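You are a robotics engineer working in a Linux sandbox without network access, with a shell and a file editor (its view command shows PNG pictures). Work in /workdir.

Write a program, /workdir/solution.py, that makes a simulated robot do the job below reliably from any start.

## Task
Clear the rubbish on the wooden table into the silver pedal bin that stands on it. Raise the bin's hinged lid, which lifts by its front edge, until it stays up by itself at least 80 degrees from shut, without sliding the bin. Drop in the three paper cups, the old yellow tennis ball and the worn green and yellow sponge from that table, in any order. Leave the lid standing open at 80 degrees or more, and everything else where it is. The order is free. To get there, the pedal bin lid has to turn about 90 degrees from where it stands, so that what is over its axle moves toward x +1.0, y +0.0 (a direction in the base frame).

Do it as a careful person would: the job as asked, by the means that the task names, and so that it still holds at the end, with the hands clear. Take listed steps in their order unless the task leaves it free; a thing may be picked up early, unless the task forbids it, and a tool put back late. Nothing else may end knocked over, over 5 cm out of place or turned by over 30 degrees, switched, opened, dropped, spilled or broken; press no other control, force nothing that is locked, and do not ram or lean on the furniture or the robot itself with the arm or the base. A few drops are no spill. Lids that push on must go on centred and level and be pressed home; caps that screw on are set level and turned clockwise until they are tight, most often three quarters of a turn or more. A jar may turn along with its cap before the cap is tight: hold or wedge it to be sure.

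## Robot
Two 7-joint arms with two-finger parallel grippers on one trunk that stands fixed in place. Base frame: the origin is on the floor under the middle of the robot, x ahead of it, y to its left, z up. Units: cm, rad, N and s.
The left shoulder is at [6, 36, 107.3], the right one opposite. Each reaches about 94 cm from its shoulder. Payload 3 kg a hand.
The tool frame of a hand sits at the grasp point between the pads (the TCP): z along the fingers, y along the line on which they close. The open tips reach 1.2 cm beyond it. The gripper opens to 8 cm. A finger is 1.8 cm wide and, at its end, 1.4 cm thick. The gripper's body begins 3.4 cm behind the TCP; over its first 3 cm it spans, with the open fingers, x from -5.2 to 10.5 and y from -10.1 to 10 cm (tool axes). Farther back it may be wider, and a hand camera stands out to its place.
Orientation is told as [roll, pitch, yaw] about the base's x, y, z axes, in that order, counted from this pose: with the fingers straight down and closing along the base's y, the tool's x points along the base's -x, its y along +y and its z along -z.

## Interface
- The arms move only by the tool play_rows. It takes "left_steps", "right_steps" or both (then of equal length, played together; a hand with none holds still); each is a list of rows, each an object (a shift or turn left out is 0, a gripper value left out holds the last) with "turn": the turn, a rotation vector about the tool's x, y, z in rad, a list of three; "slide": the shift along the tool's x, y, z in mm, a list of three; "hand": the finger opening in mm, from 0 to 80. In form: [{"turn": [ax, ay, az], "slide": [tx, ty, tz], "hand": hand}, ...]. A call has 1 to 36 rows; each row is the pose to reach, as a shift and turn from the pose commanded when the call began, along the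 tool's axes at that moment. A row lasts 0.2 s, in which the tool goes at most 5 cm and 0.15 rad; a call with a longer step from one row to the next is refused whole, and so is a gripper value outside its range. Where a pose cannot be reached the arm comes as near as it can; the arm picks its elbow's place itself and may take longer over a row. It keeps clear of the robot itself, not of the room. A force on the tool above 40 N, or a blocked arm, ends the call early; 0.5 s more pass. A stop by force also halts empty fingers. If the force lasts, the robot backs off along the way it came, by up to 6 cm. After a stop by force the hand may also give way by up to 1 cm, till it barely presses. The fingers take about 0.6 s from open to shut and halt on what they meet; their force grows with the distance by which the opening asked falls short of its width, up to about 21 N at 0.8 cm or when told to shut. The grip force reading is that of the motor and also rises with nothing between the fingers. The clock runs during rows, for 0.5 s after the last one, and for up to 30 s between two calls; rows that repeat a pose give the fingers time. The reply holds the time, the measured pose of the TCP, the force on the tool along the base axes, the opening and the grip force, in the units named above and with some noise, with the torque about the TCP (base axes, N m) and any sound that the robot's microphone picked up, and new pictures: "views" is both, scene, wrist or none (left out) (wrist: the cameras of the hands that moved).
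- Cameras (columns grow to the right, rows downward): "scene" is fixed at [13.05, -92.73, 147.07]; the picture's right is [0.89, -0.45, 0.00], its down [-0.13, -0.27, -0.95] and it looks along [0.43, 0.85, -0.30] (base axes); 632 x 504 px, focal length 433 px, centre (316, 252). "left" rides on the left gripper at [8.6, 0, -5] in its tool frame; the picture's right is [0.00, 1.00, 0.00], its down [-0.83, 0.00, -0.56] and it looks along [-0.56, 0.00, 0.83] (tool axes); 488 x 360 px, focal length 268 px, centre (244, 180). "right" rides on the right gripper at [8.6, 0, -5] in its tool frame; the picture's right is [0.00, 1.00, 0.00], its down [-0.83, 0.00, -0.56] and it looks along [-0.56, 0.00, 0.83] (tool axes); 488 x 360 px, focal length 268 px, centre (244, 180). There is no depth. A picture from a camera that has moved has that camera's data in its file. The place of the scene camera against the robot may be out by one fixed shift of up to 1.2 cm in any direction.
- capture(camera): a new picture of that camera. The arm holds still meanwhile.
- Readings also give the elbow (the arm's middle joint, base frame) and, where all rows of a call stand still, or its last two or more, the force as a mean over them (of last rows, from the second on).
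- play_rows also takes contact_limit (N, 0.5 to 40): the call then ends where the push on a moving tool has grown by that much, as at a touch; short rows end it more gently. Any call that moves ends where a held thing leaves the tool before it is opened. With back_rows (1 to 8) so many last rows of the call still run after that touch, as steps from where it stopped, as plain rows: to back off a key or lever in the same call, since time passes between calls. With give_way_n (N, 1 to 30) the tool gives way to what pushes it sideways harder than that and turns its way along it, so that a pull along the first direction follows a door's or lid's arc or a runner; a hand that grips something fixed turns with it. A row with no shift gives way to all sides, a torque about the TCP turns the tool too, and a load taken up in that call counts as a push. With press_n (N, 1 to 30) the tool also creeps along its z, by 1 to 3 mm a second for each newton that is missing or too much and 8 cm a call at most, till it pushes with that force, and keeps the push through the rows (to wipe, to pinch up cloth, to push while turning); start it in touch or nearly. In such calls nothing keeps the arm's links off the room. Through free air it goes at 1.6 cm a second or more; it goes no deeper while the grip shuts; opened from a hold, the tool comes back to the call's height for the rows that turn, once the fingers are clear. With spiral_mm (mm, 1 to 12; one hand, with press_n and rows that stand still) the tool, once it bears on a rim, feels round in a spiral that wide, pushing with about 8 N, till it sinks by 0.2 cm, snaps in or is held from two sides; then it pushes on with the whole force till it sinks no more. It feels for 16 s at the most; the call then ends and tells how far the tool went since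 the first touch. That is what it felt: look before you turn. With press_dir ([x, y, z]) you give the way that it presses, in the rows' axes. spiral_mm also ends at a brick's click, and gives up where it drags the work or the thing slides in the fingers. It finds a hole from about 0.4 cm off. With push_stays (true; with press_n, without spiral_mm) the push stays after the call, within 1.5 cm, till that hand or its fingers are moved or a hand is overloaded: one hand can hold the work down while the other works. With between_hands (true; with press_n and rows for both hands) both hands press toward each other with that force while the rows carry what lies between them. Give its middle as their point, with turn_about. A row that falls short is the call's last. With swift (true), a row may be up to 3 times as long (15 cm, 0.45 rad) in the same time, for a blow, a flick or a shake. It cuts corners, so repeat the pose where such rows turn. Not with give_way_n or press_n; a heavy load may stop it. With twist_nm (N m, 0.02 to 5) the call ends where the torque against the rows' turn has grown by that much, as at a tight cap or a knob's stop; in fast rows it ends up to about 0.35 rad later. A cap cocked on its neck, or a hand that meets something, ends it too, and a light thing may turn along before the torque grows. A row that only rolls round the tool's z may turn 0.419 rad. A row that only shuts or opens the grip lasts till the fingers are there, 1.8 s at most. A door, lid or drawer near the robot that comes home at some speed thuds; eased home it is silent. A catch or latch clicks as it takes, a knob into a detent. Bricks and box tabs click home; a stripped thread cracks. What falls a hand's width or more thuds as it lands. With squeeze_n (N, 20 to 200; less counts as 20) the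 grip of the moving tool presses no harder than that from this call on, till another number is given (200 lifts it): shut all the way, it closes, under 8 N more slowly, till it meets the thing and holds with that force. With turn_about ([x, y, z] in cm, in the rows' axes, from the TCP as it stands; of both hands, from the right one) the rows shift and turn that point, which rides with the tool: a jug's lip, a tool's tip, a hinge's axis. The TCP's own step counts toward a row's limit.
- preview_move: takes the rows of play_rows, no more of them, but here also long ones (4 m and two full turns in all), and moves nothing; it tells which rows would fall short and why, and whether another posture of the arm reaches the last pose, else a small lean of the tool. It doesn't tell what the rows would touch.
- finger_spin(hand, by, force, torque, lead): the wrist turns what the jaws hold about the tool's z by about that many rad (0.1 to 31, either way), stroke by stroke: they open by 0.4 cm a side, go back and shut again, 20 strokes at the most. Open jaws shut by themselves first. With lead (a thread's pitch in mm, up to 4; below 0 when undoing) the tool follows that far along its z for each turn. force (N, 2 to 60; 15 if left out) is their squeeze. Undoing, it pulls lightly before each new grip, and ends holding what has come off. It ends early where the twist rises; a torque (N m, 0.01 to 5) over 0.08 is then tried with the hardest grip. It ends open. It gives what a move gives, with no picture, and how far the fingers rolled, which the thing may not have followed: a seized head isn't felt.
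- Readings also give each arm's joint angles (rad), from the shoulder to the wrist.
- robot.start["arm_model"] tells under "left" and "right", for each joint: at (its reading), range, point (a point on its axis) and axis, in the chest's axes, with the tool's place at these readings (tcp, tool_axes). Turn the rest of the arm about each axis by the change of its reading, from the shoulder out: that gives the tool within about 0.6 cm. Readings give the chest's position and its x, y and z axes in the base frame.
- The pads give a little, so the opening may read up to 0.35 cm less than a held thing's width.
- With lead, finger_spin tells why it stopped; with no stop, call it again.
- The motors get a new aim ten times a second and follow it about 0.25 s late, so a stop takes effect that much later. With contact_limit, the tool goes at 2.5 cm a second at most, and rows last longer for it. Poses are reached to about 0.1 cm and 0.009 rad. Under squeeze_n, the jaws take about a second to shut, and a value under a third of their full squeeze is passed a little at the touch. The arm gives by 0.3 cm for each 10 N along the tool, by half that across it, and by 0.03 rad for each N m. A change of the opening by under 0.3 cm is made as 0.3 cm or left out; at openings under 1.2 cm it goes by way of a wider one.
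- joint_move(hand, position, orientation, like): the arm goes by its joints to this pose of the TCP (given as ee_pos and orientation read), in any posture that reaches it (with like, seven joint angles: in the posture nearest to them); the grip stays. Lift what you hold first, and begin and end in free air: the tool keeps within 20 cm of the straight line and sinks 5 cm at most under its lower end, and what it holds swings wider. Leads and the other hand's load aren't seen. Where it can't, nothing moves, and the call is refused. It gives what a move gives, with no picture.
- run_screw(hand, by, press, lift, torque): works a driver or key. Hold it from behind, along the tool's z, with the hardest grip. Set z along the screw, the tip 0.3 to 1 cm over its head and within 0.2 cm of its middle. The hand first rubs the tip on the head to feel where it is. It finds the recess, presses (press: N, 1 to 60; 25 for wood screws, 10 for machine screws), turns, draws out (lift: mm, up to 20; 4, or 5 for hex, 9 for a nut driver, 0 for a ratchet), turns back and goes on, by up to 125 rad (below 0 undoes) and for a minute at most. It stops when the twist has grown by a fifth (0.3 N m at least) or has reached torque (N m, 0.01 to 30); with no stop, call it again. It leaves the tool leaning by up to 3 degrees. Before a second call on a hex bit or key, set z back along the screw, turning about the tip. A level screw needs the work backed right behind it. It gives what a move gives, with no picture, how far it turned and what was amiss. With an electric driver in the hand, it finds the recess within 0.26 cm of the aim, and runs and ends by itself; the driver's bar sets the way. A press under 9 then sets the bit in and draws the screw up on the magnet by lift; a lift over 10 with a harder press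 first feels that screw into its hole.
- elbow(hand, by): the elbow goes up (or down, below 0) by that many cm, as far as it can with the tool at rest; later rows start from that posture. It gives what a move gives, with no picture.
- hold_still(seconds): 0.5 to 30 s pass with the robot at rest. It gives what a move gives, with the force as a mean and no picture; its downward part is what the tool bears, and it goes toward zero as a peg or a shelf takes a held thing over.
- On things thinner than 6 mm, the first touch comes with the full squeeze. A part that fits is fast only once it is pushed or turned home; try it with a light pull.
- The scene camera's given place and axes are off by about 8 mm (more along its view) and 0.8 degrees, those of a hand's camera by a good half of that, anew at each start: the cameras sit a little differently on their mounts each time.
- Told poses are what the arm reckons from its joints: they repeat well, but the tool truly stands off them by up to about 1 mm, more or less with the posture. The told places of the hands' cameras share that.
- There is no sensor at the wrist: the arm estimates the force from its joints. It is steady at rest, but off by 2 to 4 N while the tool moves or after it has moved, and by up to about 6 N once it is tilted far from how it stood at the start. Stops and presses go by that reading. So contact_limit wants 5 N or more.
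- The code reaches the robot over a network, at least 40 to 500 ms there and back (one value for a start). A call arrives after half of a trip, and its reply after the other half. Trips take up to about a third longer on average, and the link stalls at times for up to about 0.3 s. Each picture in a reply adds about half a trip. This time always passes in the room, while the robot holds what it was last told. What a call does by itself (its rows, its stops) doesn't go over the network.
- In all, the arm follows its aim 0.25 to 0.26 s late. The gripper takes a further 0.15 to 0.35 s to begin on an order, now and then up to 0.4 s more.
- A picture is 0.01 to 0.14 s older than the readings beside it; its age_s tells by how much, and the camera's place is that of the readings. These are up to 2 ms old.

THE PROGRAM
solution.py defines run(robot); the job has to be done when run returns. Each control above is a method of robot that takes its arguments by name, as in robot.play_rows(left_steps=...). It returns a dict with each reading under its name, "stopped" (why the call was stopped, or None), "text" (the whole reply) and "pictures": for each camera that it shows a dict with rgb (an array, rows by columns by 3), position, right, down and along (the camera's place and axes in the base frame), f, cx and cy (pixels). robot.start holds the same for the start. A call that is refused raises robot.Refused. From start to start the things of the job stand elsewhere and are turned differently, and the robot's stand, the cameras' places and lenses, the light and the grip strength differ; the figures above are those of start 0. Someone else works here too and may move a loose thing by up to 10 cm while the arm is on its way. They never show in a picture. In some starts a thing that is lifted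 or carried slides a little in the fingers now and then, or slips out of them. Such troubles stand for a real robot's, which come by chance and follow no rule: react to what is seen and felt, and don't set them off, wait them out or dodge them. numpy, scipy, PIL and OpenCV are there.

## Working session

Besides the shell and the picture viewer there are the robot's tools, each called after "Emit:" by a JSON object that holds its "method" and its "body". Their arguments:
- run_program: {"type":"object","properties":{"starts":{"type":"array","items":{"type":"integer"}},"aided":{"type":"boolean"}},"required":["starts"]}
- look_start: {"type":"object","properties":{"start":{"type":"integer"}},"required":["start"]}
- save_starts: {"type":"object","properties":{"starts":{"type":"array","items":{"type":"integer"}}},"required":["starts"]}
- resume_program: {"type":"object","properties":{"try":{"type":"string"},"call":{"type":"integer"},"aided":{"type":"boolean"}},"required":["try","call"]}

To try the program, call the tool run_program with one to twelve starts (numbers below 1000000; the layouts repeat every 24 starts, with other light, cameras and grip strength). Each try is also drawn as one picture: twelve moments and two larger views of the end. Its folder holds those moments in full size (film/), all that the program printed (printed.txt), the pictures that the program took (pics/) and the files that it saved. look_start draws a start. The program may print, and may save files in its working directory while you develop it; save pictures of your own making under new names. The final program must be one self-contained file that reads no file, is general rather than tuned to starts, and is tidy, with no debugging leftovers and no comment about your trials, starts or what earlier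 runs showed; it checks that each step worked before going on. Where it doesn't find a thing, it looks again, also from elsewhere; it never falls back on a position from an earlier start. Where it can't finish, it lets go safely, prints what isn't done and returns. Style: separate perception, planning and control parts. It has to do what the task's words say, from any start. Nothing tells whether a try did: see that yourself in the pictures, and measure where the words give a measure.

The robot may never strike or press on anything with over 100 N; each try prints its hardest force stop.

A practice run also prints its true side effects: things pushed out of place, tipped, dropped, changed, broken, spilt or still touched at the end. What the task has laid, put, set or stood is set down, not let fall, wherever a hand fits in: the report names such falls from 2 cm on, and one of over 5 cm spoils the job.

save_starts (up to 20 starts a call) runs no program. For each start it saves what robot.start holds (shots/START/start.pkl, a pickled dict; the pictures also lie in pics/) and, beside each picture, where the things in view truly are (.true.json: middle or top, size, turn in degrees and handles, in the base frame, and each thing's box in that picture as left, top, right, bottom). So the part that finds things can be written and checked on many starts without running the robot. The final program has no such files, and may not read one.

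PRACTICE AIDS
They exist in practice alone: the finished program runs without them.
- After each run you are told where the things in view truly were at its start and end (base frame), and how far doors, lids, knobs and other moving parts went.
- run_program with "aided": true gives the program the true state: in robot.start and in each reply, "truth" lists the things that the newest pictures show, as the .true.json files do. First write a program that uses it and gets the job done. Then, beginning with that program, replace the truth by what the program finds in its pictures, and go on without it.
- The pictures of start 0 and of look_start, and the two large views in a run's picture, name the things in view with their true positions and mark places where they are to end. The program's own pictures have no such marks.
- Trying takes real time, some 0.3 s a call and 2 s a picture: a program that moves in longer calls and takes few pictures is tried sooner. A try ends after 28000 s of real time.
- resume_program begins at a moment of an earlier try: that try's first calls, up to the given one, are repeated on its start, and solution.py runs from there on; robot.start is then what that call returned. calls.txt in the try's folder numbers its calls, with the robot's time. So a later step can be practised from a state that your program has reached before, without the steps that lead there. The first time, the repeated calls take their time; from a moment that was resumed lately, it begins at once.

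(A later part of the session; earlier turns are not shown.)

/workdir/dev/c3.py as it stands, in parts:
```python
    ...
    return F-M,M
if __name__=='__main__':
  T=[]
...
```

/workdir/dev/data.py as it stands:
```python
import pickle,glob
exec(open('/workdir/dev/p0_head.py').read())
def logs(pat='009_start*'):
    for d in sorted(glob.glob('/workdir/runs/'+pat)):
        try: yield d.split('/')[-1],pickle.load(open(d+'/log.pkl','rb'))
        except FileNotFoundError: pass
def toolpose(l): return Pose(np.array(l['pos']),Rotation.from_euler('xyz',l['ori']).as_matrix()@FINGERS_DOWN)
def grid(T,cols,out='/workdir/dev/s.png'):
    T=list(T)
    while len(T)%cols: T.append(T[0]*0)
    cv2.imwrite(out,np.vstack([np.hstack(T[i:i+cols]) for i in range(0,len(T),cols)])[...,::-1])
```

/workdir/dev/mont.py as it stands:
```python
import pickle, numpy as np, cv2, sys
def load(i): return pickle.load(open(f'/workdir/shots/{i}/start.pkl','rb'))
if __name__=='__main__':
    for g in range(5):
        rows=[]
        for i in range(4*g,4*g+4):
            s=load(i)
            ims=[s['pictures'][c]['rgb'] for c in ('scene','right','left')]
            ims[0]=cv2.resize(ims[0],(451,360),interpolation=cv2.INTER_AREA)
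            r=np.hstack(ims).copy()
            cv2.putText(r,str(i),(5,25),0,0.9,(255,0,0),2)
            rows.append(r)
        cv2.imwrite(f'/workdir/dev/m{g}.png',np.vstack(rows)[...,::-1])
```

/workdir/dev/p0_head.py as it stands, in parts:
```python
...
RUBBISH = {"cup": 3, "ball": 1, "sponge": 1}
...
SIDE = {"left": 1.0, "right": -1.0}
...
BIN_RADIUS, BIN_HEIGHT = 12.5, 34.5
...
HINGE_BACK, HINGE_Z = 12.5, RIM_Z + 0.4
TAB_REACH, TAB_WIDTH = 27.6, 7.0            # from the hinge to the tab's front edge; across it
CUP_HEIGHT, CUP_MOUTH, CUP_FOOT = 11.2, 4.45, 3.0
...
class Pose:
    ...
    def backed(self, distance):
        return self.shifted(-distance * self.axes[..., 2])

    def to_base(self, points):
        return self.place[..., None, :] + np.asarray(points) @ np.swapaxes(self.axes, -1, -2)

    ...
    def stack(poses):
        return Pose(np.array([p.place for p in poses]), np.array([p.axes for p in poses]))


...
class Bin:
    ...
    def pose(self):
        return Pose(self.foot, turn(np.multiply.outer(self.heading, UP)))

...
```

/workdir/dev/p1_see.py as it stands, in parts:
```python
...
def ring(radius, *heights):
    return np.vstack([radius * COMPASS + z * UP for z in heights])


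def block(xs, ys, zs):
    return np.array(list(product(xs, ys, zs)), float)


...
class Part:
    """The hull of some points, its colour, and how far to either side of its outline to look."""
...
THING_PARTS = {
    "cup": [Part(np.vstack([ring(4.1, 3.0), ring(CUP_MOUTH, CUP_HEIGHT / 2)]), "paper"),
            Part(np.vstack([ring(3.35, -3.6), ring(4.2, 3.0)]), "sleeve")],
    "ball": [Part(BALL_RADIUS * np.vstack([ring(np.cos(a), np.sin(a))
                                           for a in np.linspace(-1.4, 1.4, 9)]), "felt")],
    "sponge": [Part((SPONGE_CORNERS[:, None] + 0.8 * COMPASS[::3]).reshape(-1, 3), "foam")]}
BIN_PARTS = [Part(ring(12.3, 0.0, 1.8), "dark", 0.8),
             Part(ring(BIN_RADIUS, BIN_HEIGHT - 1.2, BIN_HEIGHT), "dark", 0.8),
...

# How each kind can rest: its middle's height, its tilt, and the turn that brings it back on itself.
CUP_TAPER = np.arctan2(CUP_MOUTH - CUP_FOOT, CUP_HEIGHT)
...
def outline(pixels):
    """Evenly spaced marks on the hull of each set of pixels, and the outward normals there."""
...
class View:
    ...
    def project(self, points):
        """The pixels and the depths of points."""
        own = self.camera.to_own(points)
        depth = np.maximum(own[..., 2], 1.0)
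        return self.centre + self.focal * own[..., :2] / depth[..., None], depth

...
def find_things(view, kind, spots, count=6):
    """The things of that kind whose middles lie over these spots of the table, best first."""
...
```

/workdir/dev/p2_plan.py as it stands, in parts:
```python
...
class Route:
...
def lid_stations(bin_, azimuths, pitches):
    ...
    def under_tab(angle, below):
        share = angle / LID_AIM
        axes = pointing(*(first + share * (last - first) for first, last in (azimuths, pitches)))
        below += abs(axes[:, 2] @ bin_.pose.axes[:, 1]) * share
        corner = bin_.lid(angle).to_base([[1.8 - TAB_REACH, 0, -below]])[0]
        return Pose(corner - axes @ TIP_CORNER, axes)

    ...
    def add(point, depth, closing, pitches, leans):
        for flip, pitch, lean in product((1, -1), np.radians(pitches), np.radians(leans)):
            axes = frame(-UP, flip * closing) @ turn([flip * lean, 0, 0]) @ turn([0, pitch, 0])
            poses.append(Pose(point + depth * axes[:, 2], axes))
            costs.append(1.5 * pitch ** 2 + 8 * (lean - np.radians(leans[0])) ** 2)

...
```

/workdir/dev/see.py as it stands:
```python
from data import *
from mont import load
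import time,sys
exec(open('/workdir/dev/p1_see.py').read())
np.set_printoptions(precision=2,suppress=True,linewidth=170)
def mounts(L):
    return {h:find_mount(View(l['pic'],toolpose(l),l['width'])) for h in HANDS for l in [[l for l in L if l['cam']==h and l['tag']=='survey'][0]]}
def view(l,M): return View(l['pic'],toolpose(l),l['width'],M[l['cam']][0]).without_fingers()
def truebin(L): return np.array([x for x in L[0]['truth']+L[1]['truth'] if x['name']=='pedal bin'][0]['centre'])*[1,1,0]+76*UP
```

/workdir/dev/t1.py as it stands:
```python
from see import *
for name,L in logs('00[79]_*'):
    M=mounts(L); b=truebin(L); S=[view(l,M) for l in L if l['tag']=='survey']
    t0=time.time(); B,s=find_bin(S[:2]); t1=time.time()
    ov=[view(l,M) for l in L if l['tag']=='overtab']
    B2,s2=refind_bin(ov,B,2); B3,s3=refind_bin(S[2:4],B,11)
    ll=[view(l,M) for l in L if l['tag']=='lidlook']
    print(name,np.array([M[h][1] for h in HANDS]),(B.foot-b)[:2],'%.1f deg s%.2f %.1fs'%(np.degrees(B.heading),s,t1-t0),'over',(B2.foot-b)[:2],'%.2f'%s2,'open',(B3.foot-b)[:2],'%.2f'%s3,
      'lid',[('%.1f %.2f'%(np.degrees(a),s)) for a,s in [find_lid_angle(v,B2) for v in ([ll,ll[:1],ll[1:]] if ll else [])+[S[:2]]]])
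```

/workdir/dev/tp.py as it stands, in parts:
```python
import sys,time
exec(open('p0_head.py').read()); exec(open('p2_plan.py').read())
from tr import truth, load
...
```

View /workdir/dev/s.png

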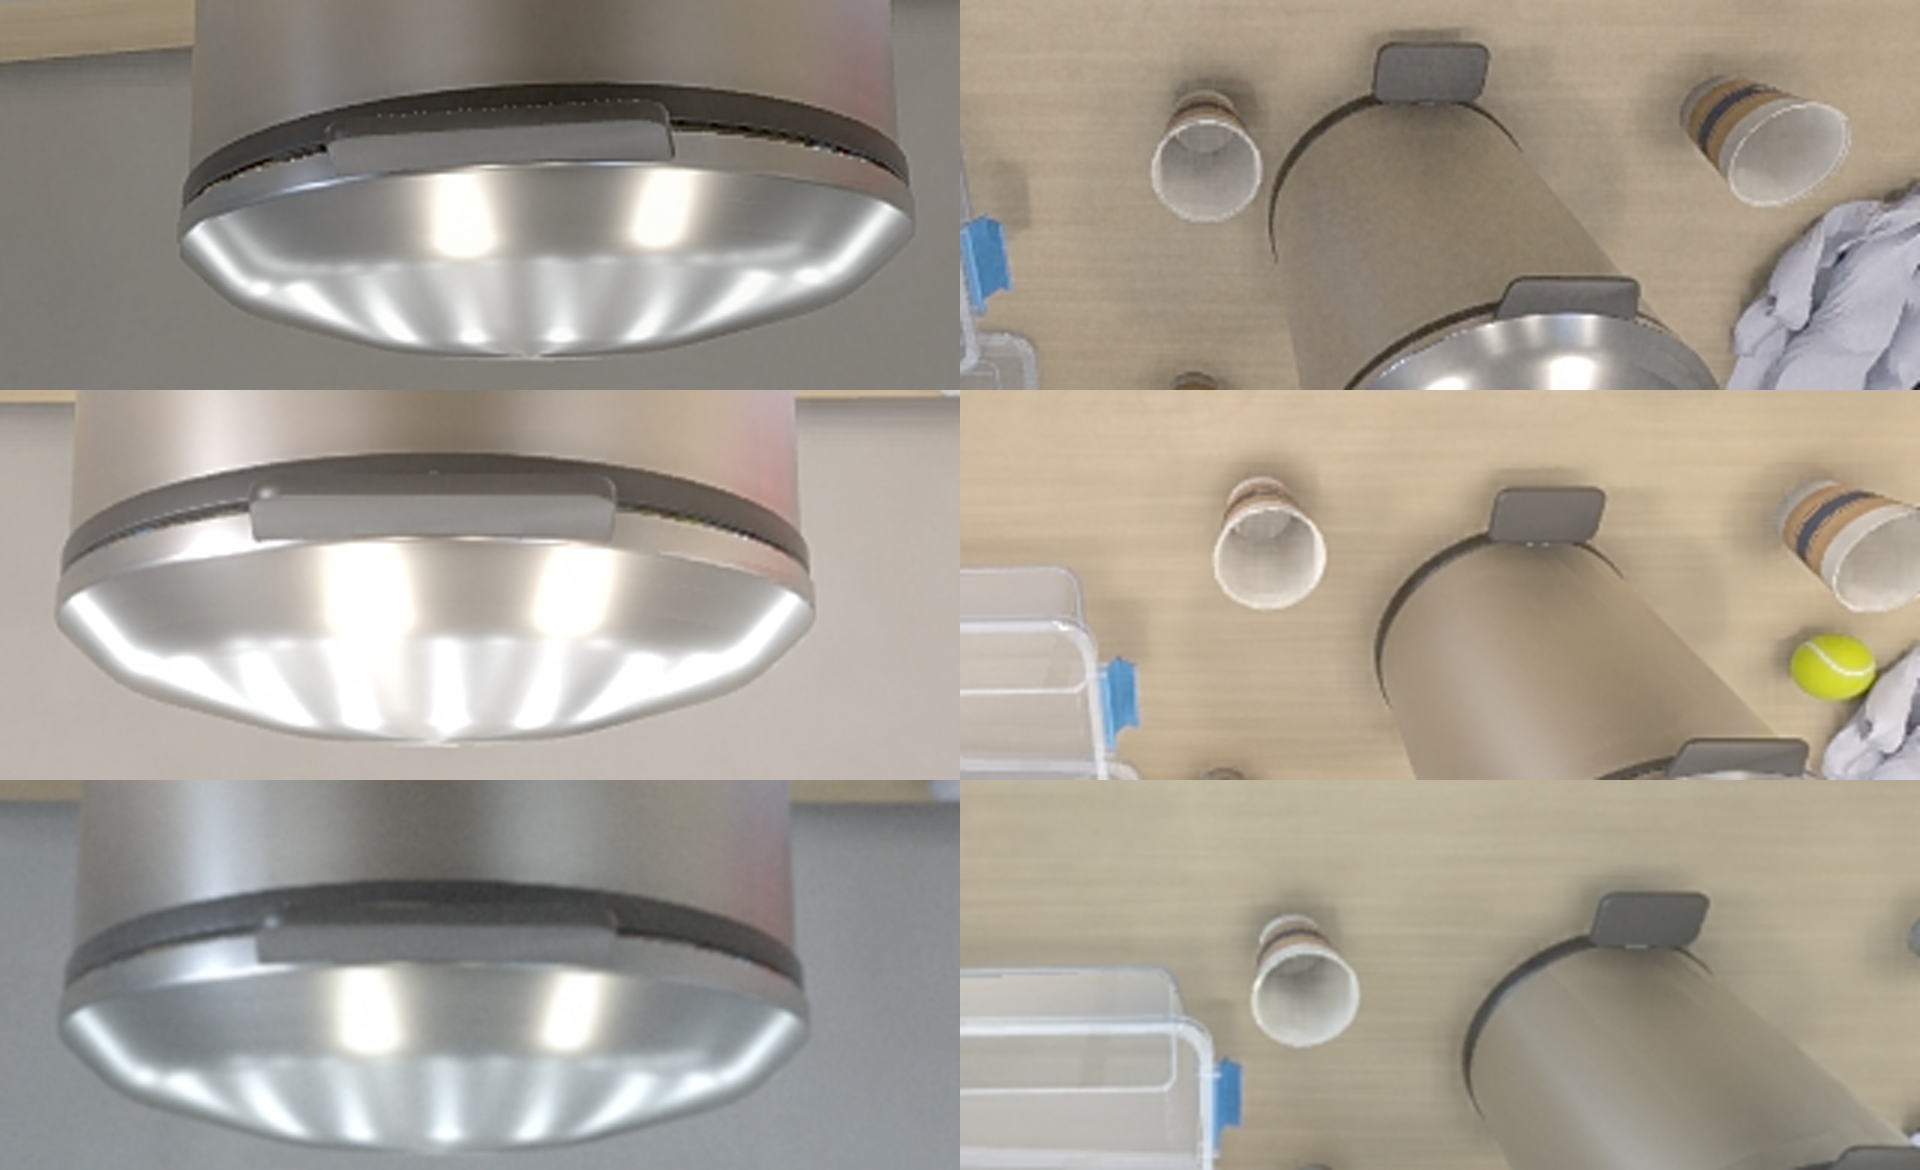

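```bash
cd /workdir/dev; python3 - <<'E'
s=open('p0_head.py').read()
s=s.replace("TAB_REACH, TAB_WIDTH = 27.6, 7.0 ","TAB_REACH, TAB_WIDTH = 26.8, 7.1 ")
open('p0_head.py','w').write(s)
s=open('p2_plan.py').read()
s=s.replace("[[1.8 - TAB_REACH, 0, -below]]","[[1.1 - TAB_REACH, 0, -below]]")
open('p2_plan.py','w').write(s)
s=open('p1_see.py').read()
a=s.index("BIN_PARTS = "); b=s.index("# How each kind can rest")
s=s[:a]+'''BIN_PARTS = [Part(ring(12.65, 0.1, 1.2), "dark", 0.7),
             Part(ring(12.1, BIN_HEIGHT - 1.25, BIN_HEIGHT - 0.5), "dark", 0.7),
             Part(block((-17.4, -12.2), (-4.5, 4.5), (3.0, 4.0)), "dark")]
LID_PARTS = [Part(block((-TAB_REACH, -24.8), (-TAB_WIDTH / 2, TAB_WIDTH / 2), (0, 0.55)), "dark", 0.7),
             Part(ring(BIN_RADIUS, 0.0, 0.3) - [12.2, 0, 0], "edge", 0.4)]

'''+s[b:]
open('p1_see.py','w').write(s)
E
python3 t1.py
cat > t3.py <<'E'
from see import *
NAME={'paper cup':'cup','tennis ball':'ball','sponge':'sponge'}
SP=block(np.arange(15,105,1.5),np.arange(-90,91,1.5),[0])
rows=[]
for name,L in logs(sys.argv[1]):
    M=mounts(L); b=truebin(L)
    for i,l in enumerate(L):
        if l['tag'] not in sys.argv[2].split(','): continue
        v=view(l,M); T=[t for t in l['truth'] if t['name'] in NAME and np.linalg.norm((t['centre']-b)[:2])>13]
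        sp=SP[np.linalg.norm((SP-b)[:,:2],axis=1)>14]
        if l['tag'] in('look','near'): sp=sp[np.linalg.norm((sp-v.tool.backed(-10).place)[:,:2],axis=1)<18]
        for k in RUBBISH:
            t0=time.time(); F=find_things(v,k,sp); dt=time.time()-t0
            keep=[]
            for f in F:
                if all(np.linalg.norm(f.pose.place-o.pose.place)>6 for o in keep): keep.append(f)
            used=set()
            for t in T:
                if NAME[t['name']]!=k: continue
                c=np.array(t['centre']); px=v.project(c)[0]
                f=min(keep,key=lambda f:np.linalg.norm(f.pose.place-c),default=None)
                own=(c[1]-b[1])*SIDE[l['cam']]>0 if l['tag']=='survey' else np.linalg.norm((c-v.tool.backed(-10).place)[:2])<9
                if f and np.linalg.norm(f.pose.place-c)<5: used.add(id(f)); rows.append((name,i,l['tag'],k,'own' if own else 'other',f.score,(f.pose.place-c),dt,f.pose.axes[2,2],(f.pose.place-c)@v.tool.axes))
                else: rows.append((name,i,l['tag'],k,'ownmiss' if own else 'othermiss',0,c-b,dt,0,0*c))
            for f in keep:
                if id(f) not in used: rows.append((name,i,l['tag'],k,'false',f.score,f.pose.place-b,dt,f.pose.axes[2,2],0*b))
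pickle.dump(rows,open('rows.pkl','wb'))
for tag in sys.argv[2].split(','):
  for k in RUBBISH:
    for c in ('own','other','ownmiss','othermiss','false'):
        R=[r for r in rows if r[2:5]==(tag,k,c)]
        if not R: continue
        s=np.array([r[5] for r in R]); e=np.array([np.linalg.norm(r[6]) for r in R])
        print(tag,k,c,len(R),'score',np.percentile(s,[0,10,50,90,100]),*(['err',np.percentile(e,[50,90,100]),'mean tool',np.mean([r[9] for r in R],0),'t %.1f'%np.mean([r[7] for r in R])] if c in('own','other') else []))
        if c=='false': print('      ',[(r[0][4:],r[1],round(r[5],2),r[6][:2].round().tolist(),round(r[8],1)) for r in sorted(R,key=lambda r:-r[5])[:4]])
        if c in('own','ownmiss'): print('      ',[(r[0][4:],r[1],round(r[5],2),r[6][:2].round(1).tolist(),round(r[8],1)) for r in sorted(R,key=lambda r:r[5])[:3]])
E
python3 t3.py '009_*' survey,look,near | sed 's/np.float64//g'
```

```text
007_start0 [0.8  0.86] [-0.31 -0.77] 0.1 deg s0.25 0.7s over [-0.13  0.19] 0.20 open [-0.45  0.64] 0.24 lid ['87.5 0.67', '87.5 0.76', '86.5 0.61', '0.0 0.19']
007_start1 [0.63 0.8 ] [ 0.61 -0.1 ] -0.8 deg s0.33 0.6s over [0.5  0.12] 0.21 open [ 0.46 -0.23] 0.33 lid ['89.0 0.65', '52.0 0.56', '88.5 0.85', '0.5 0.29']
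009_start10 [0.87 0.85] [-0.21  0.05] 0.5 deg s0.44 0.7s over [0.14 0.08] 0.20 open [-0.17  0.06] 0.55 lid ['88.5 0.83', '88.5 0.78', '88.0 0.89', '0.0 0.40']
009_start2 [0.89 0.89] [-0.08 -0.3 ] -0.1 deg s0.35 0.7s over [ 0.2  -0.23] 0.20 open [-0.1  -0.23] 0.50 lid ['88.5 0.80', '88.5 0.80', '88.0 0.81', '0.0 0.37']
009_start3 [0.91 0.89] [-0.04  0.23] -0.1 deg s0.50 0.7s over [0.53 0.17] 0.20 open [-0.04  0.27] 0.55 lid ['87.5 0.79', '88.0 0.88', '86.0 0.77', '0.0 0.42']
009_start4 [0.85 0.81] [ 0.16 -0.02] -0.4 deg s0.44 0.7s over [ 0.81 -0.12] 0.19 open [ 0.24 -0.03] 0.49 lid ['88.0 0.73', '88.0 0.75', '88.0 0.72', '0.0 0.41']
009_start5 [0.83 0.83] [-0.07 -0.59] 0.6 deg s0.45 0.7s over [ 0.21 -0.04] 0.19 open [ 0.04 -0.57] 0.46 lid ['89.0 0.76', '88.0 0.81', '89.0 0.72', '0.5 0.56']
009_start7 [0.89 0.88] [-0.39  0.14] -1.1 deg s0.40 0.7s over [0.   0.28] 0.20 open [-0.5   0.23] 0.52 lid ['89.5 0.61', '89.5 0.76', '87.5 0.51', '0.0 0.48']
009_start8 [0.86 0.87] [-0.71 -0.25] 0.3 deg s0.38 0.7s over [ 0.38 -0.16] 0.19 open [-0.84 -0.12] 0.45 lid ['87.5 0.63', '84.0 0.61', '89.5 0.86', '0.0 0.27']
009_start9 [0.81 0.74] [-0.15  0.06] -1.0 deg s0.47 0.7s over [0.86 0.33] 0.19 open [-0.12  0.11] 0.50 lid ['89.5 0.60', '89.5 0.80', '85.0 0.53', '0.0 0.31']
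survey cup own 103 score [0.37 0.42 0.52 0.57 0.59] err [0.48 0.86 2.43] mean tool [ 0.03 -0.06  0.05] t 1.0
       [('start4', 2, (0.37), [0.3, 0.2], (1.0)), ('start4', 17, (0.37), [0.5, 0.3], (1.0)), ('start4', 8, (0.37), [0.3, 0.2], (1.0))]
survey cup other 41 score [0.13 0.27 0.5  0.61 0.64] err [0.77 2.33 3.32] mean tool [-0.1  -0.21  0.32] t 0.9
survey cup othermiss 57 score [0. 0. 0. 0. 0.]
survey cup false 1045 score [0.11 0.15 0.22 0.28 0.41]
       [('start8', 9, (0.41), [-5.0, 30.0], (0.1)), ('start3', 9, (0.41), [-9.0, 36.0], (0.1)), ('start8', 27, (0.4), [-5.0, 30.0], (0.1)), ('start8', 3, (0.4), [-5.0, 30.0], (0.1))]
survey ball own 42 score [0.58 0.69 0.81 0.88 0.9 ] err [0.44 1.14 1.29] mean tool [ 0.21  0.11 -0.  ] t 0.0
       [('start8', 17, (0.58), [-1.2, -0.1], (1.0)), ('start8', 2, (0.58), [-1.2, -0.1], (1.0)), ('start8', 26, (0.58), [-1.2, -0.1], (1.0))]
survey ball other 10 score [0.56 0.56 0.7  0.85 0.85] err [0.79 1.4  1.48] mean tool [ 0.62  0.44 -0.  ] t 0.0
survey ball othermiss 32 score [0. 0. 0. 0. 0.]
survey ball false 2 score [0.04 0.04 0.05 0.05 0.06]
       [('start10', 53, (0.06), [18.0, -20.0], (1.0)), ('start10', 44, (0.04), [18.0, -20.0], (1.0))]
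survey sponge own 16 score [0.67 0.67 0.83 0.91 0.91] err [0.38 0.89 1.02] mean tool [ 0.22  0.09 -0.  ] t 0.1
       [('start5', 3, (0.67), [-0.3, -0.8], (1.0)), ('start8', 8, (0.67), [-1.0, 0.2], (1.0)), ('start5', 9, (0.68), [-0.2, -0.8], (1.0))]
survey sponge other 14 score [0.14 0.36 0.88 0.9  0.91] err [0.73 2.18 2.58] mean tool [ 0.15 -0.59 -0.22] t 0.1
survey sponge othermiss 2 score [0. 0. 0. 0. 0.]
survey sponge false 96 score [0.   0.04 0.26 0.38 0.46]
       [('start9', 3, (0.46), [7.0, 36.0], (0.0)), ('start9', 9, (0.44), [7.0, 36.0], (0.0)), ('start9', 36, (0.4), [7.0, 37.0], (1.0)), ('start9', 27, (0.4), [7.0, 37.0], (1.0))]
look cup own 25 score [0.35 0.38 0.48 0.56 0.69] err [0.15 0.32 0.61] mean tool [ 0.09  0.08 -0.01] t 0.1
       [('start5', 38, (0.35), [-0.1, 0.2], (1.0)), ('start5', 20, (0.36), [-0.0, 0.0], (1.0)), ('start7', 29, (0.37), [-0.2, 0.2], (1.0))]
look cup other 3 score [0.17 0.21 0.34 0.5  0.54] err [1.01 1.2  1.24] mean tool [ 0.7  -0.13 -0.01] t 0.1
look cup othermiss 47 score [0. 0. 0. 0. 0.]
look cup false 177 score [-0.01  0.03  0.16  0.24  0.32]
       [('start10', 11, (0.32), [-31.0, 7.0], (0.1)), ('start9', 11, (0.29), [-33.0, 22.0], (0.1)), ('start3', 11, (0.29), [-33.0, 8.0], (0.1)), ('start5', 11, (0.28), [-31.0, -4.0], (0.1))]
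look ball own 8 score [0.89 0.92 0.94 0.95 0.96] err [0.2  0.34 0.39] mean tool [0.17 0.03 0.01] t 0.0
       [('start8', 38, (0.89), [0.1, 0.3], (1.0)), ('start2', 38, (0.93), [-0.2, -0.0], (1.0)), ('start4', 47, (0.94), [0.0, -0.0], (1.0))]
look ball other 4 score [0.15 0.16 0.24 0.52 0.61] err [2.58 3.01 3.04] mean tool [ 1.96 -0.55  0.05] t 0.0
look ball othermiss 22 score [0. 0. 0. 0. 0.]
look sponge own 8 score [0.58 0.84 0.97 0.99 1.  ] err [0.26 0.54 0.79] mean tool [0.07 0.04 0.  ] t 0.0
       [('start9', 11, (0.58), [0.7, 0.3], (1.0)), ('start3', 11, (0.95), [-0.1, 0.0], (1.0)), ('start8', 11, (0.97), [0.3, -0.1], (1.0))]
look sponge false 21 score [0.04 0.06 0.08 0.13 0.27]
       [('start9', 11, (0.27), [-37.0, 23.0], (0.0)), ('start7', 11, (0.23), [-29.0, 6.0], (0.0)), ('start8', 38, (0.13), [-1.0, 15.0], (0.0)), ('start4', 47, (0.12), [20.0, 34.0], (0.0))]
near cup own 25 score [0.29 0.38 0.5  0.61 0.69] err [0.13 0.33 4.09] mean tool [-0.08  0.14  0.09] t 0.2
       [('start3', 48, (0.29), [3.6, 0.7], (0.1)), ('start3', 53, (0.32), [0.0, -0.1], (1.0)), ('start4', 30, (0.37), [-0.0, -0.2], (1.0))]
near cup other 3 score [0.03 0.06 0.15 0.21 0.22] err [3.36 3.98 4.14] mean tool [ 2.27 -1.87  1.79] t 0.1
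near cup othermiss 47 score [0. 0. 0. 0. 0.]
near cup false 172 score [0.   0.02 0.13 0.24 0.32]
       [('start5', 12, (0.32), [-31.0, -4.0], (0.1)), ('start8', 21, (0.29), [-0.0, -22.0], (0.1)), ('start4', 12, (0.27), [-33.0, 29.0], (0.1)), ('start10', 12, (0.26), [-32.0, 7.0], (0.1))]
near ball own 8 score [0.89 0.92 0.94 0.96 0.97] err [0.19 0.33 0.36] mean tool [0.18 0.05 0.01] t 0.0
       [('start8', 39, (0.89), [0.2, 0.3], (1.0)), ('start9', 39, (0.94), [0.2, 0.3], (1.0)), ('start4', 48, (0.94), [0.0, -0.1], (1.0))]
near ball other 4 score [0.04 0.07 0.16 0.67 0.87] err [2.74 4.42 4.98] mean tool [ 1.89  0.57 -0.38] t 0.0
near ball othermiss 22 score [0. 0. 0. 0. 0.]
near ball false 1 score [0.06 0.06 0.06 0.06 0.06]
       [('start10', 39, (0.06), [24.0, 14.0], (1.0))]
near sponge own 8 score [0.58 0.8  0.98 1.   1.  ] err [0.27 1.03 2.6 ] mean tool [ 0.49  0.05 -0.06] t 0.0
       [('start9', 12, (0.58), [-2.5, -0.7], (1.0)), ('start7', 12, (0.9), [-0.2, 0.2], (1.0)), ('start8', 12, (0.92), [0.2, -0.2], (1.0))]
near sponge false 17 score [0.02 0.03 0.07 0.11 0.19]
       [('start9', 12, (0.19), [-28.0, 25.0], (1.0)), ('start4', 48, (0.11), [21.0, 34.0], (1.0)), ('start8', 39, (0.11), [-1.0, 17.0], (0.0)), ('start10', 39, (0.11), [26.0, 12.0], (1.0))]
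```

```bash
cd /workdir/dev; cat > v4.py <<'E'
from see import *
SP=block(np.arange(15,105,1.5),np.arange(-90,91,1.5),[0])
def draw(im,v,parts,pose,col):
    for p in parts:
        for q in outline(v.project(pose.to_base(p.points))[0])[0]: cv2.circle(im,tuple(np.int32(q+.5)),1,col,-1)
if __name__=='__main__':
  T=[]
  for a in sys.argv[1:]:
    s,i,k=a.split(':'); name,L=next(logs('*_start'+s if '_' not in s else s)) if '_' in s else next(logs('009_start'+s)); M=mounts(L); l=L[int(i)]; v=view(l,M)
    im=l['pic']['rgb'].copy(); keep=[]
    for f in find_things(v,k,SP):
        if f.score>0.22 and all(np.linalg.norm(f.pose.place-o.pose.place)>4 for o in keep):
            keep.append(f); col=(255,0,0) if f.pose.axes[2,2]>.9 else (0,0,255); draw(im,v,THING_PARTS[k],f.pose,col); cv2.putText(im,'%.2f'%f.score,tuple(np.int32(v.project(f.pose.place)[0])),0,.5,col,2)
    m=v.maps; ev=np.nan_to_num(np.stack([np.maximum(m['sleeve'],m['felt']),np.maximum(m['foam'],m['felt']),m['paper']],-1))*255+np.nan_to_num(m['table'])[...,None]*50
    T+=[im,np.clip(ev,0,255).astype(np.uint8)]
  grid(T,4)
E
python3 v4.py 8:9:cup 4:2:cup 9:3:sponge 9:12:sponge 3:48:cup 5:38:cup 10:11:cup 8:21:cup
```

```text
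(no output)
```

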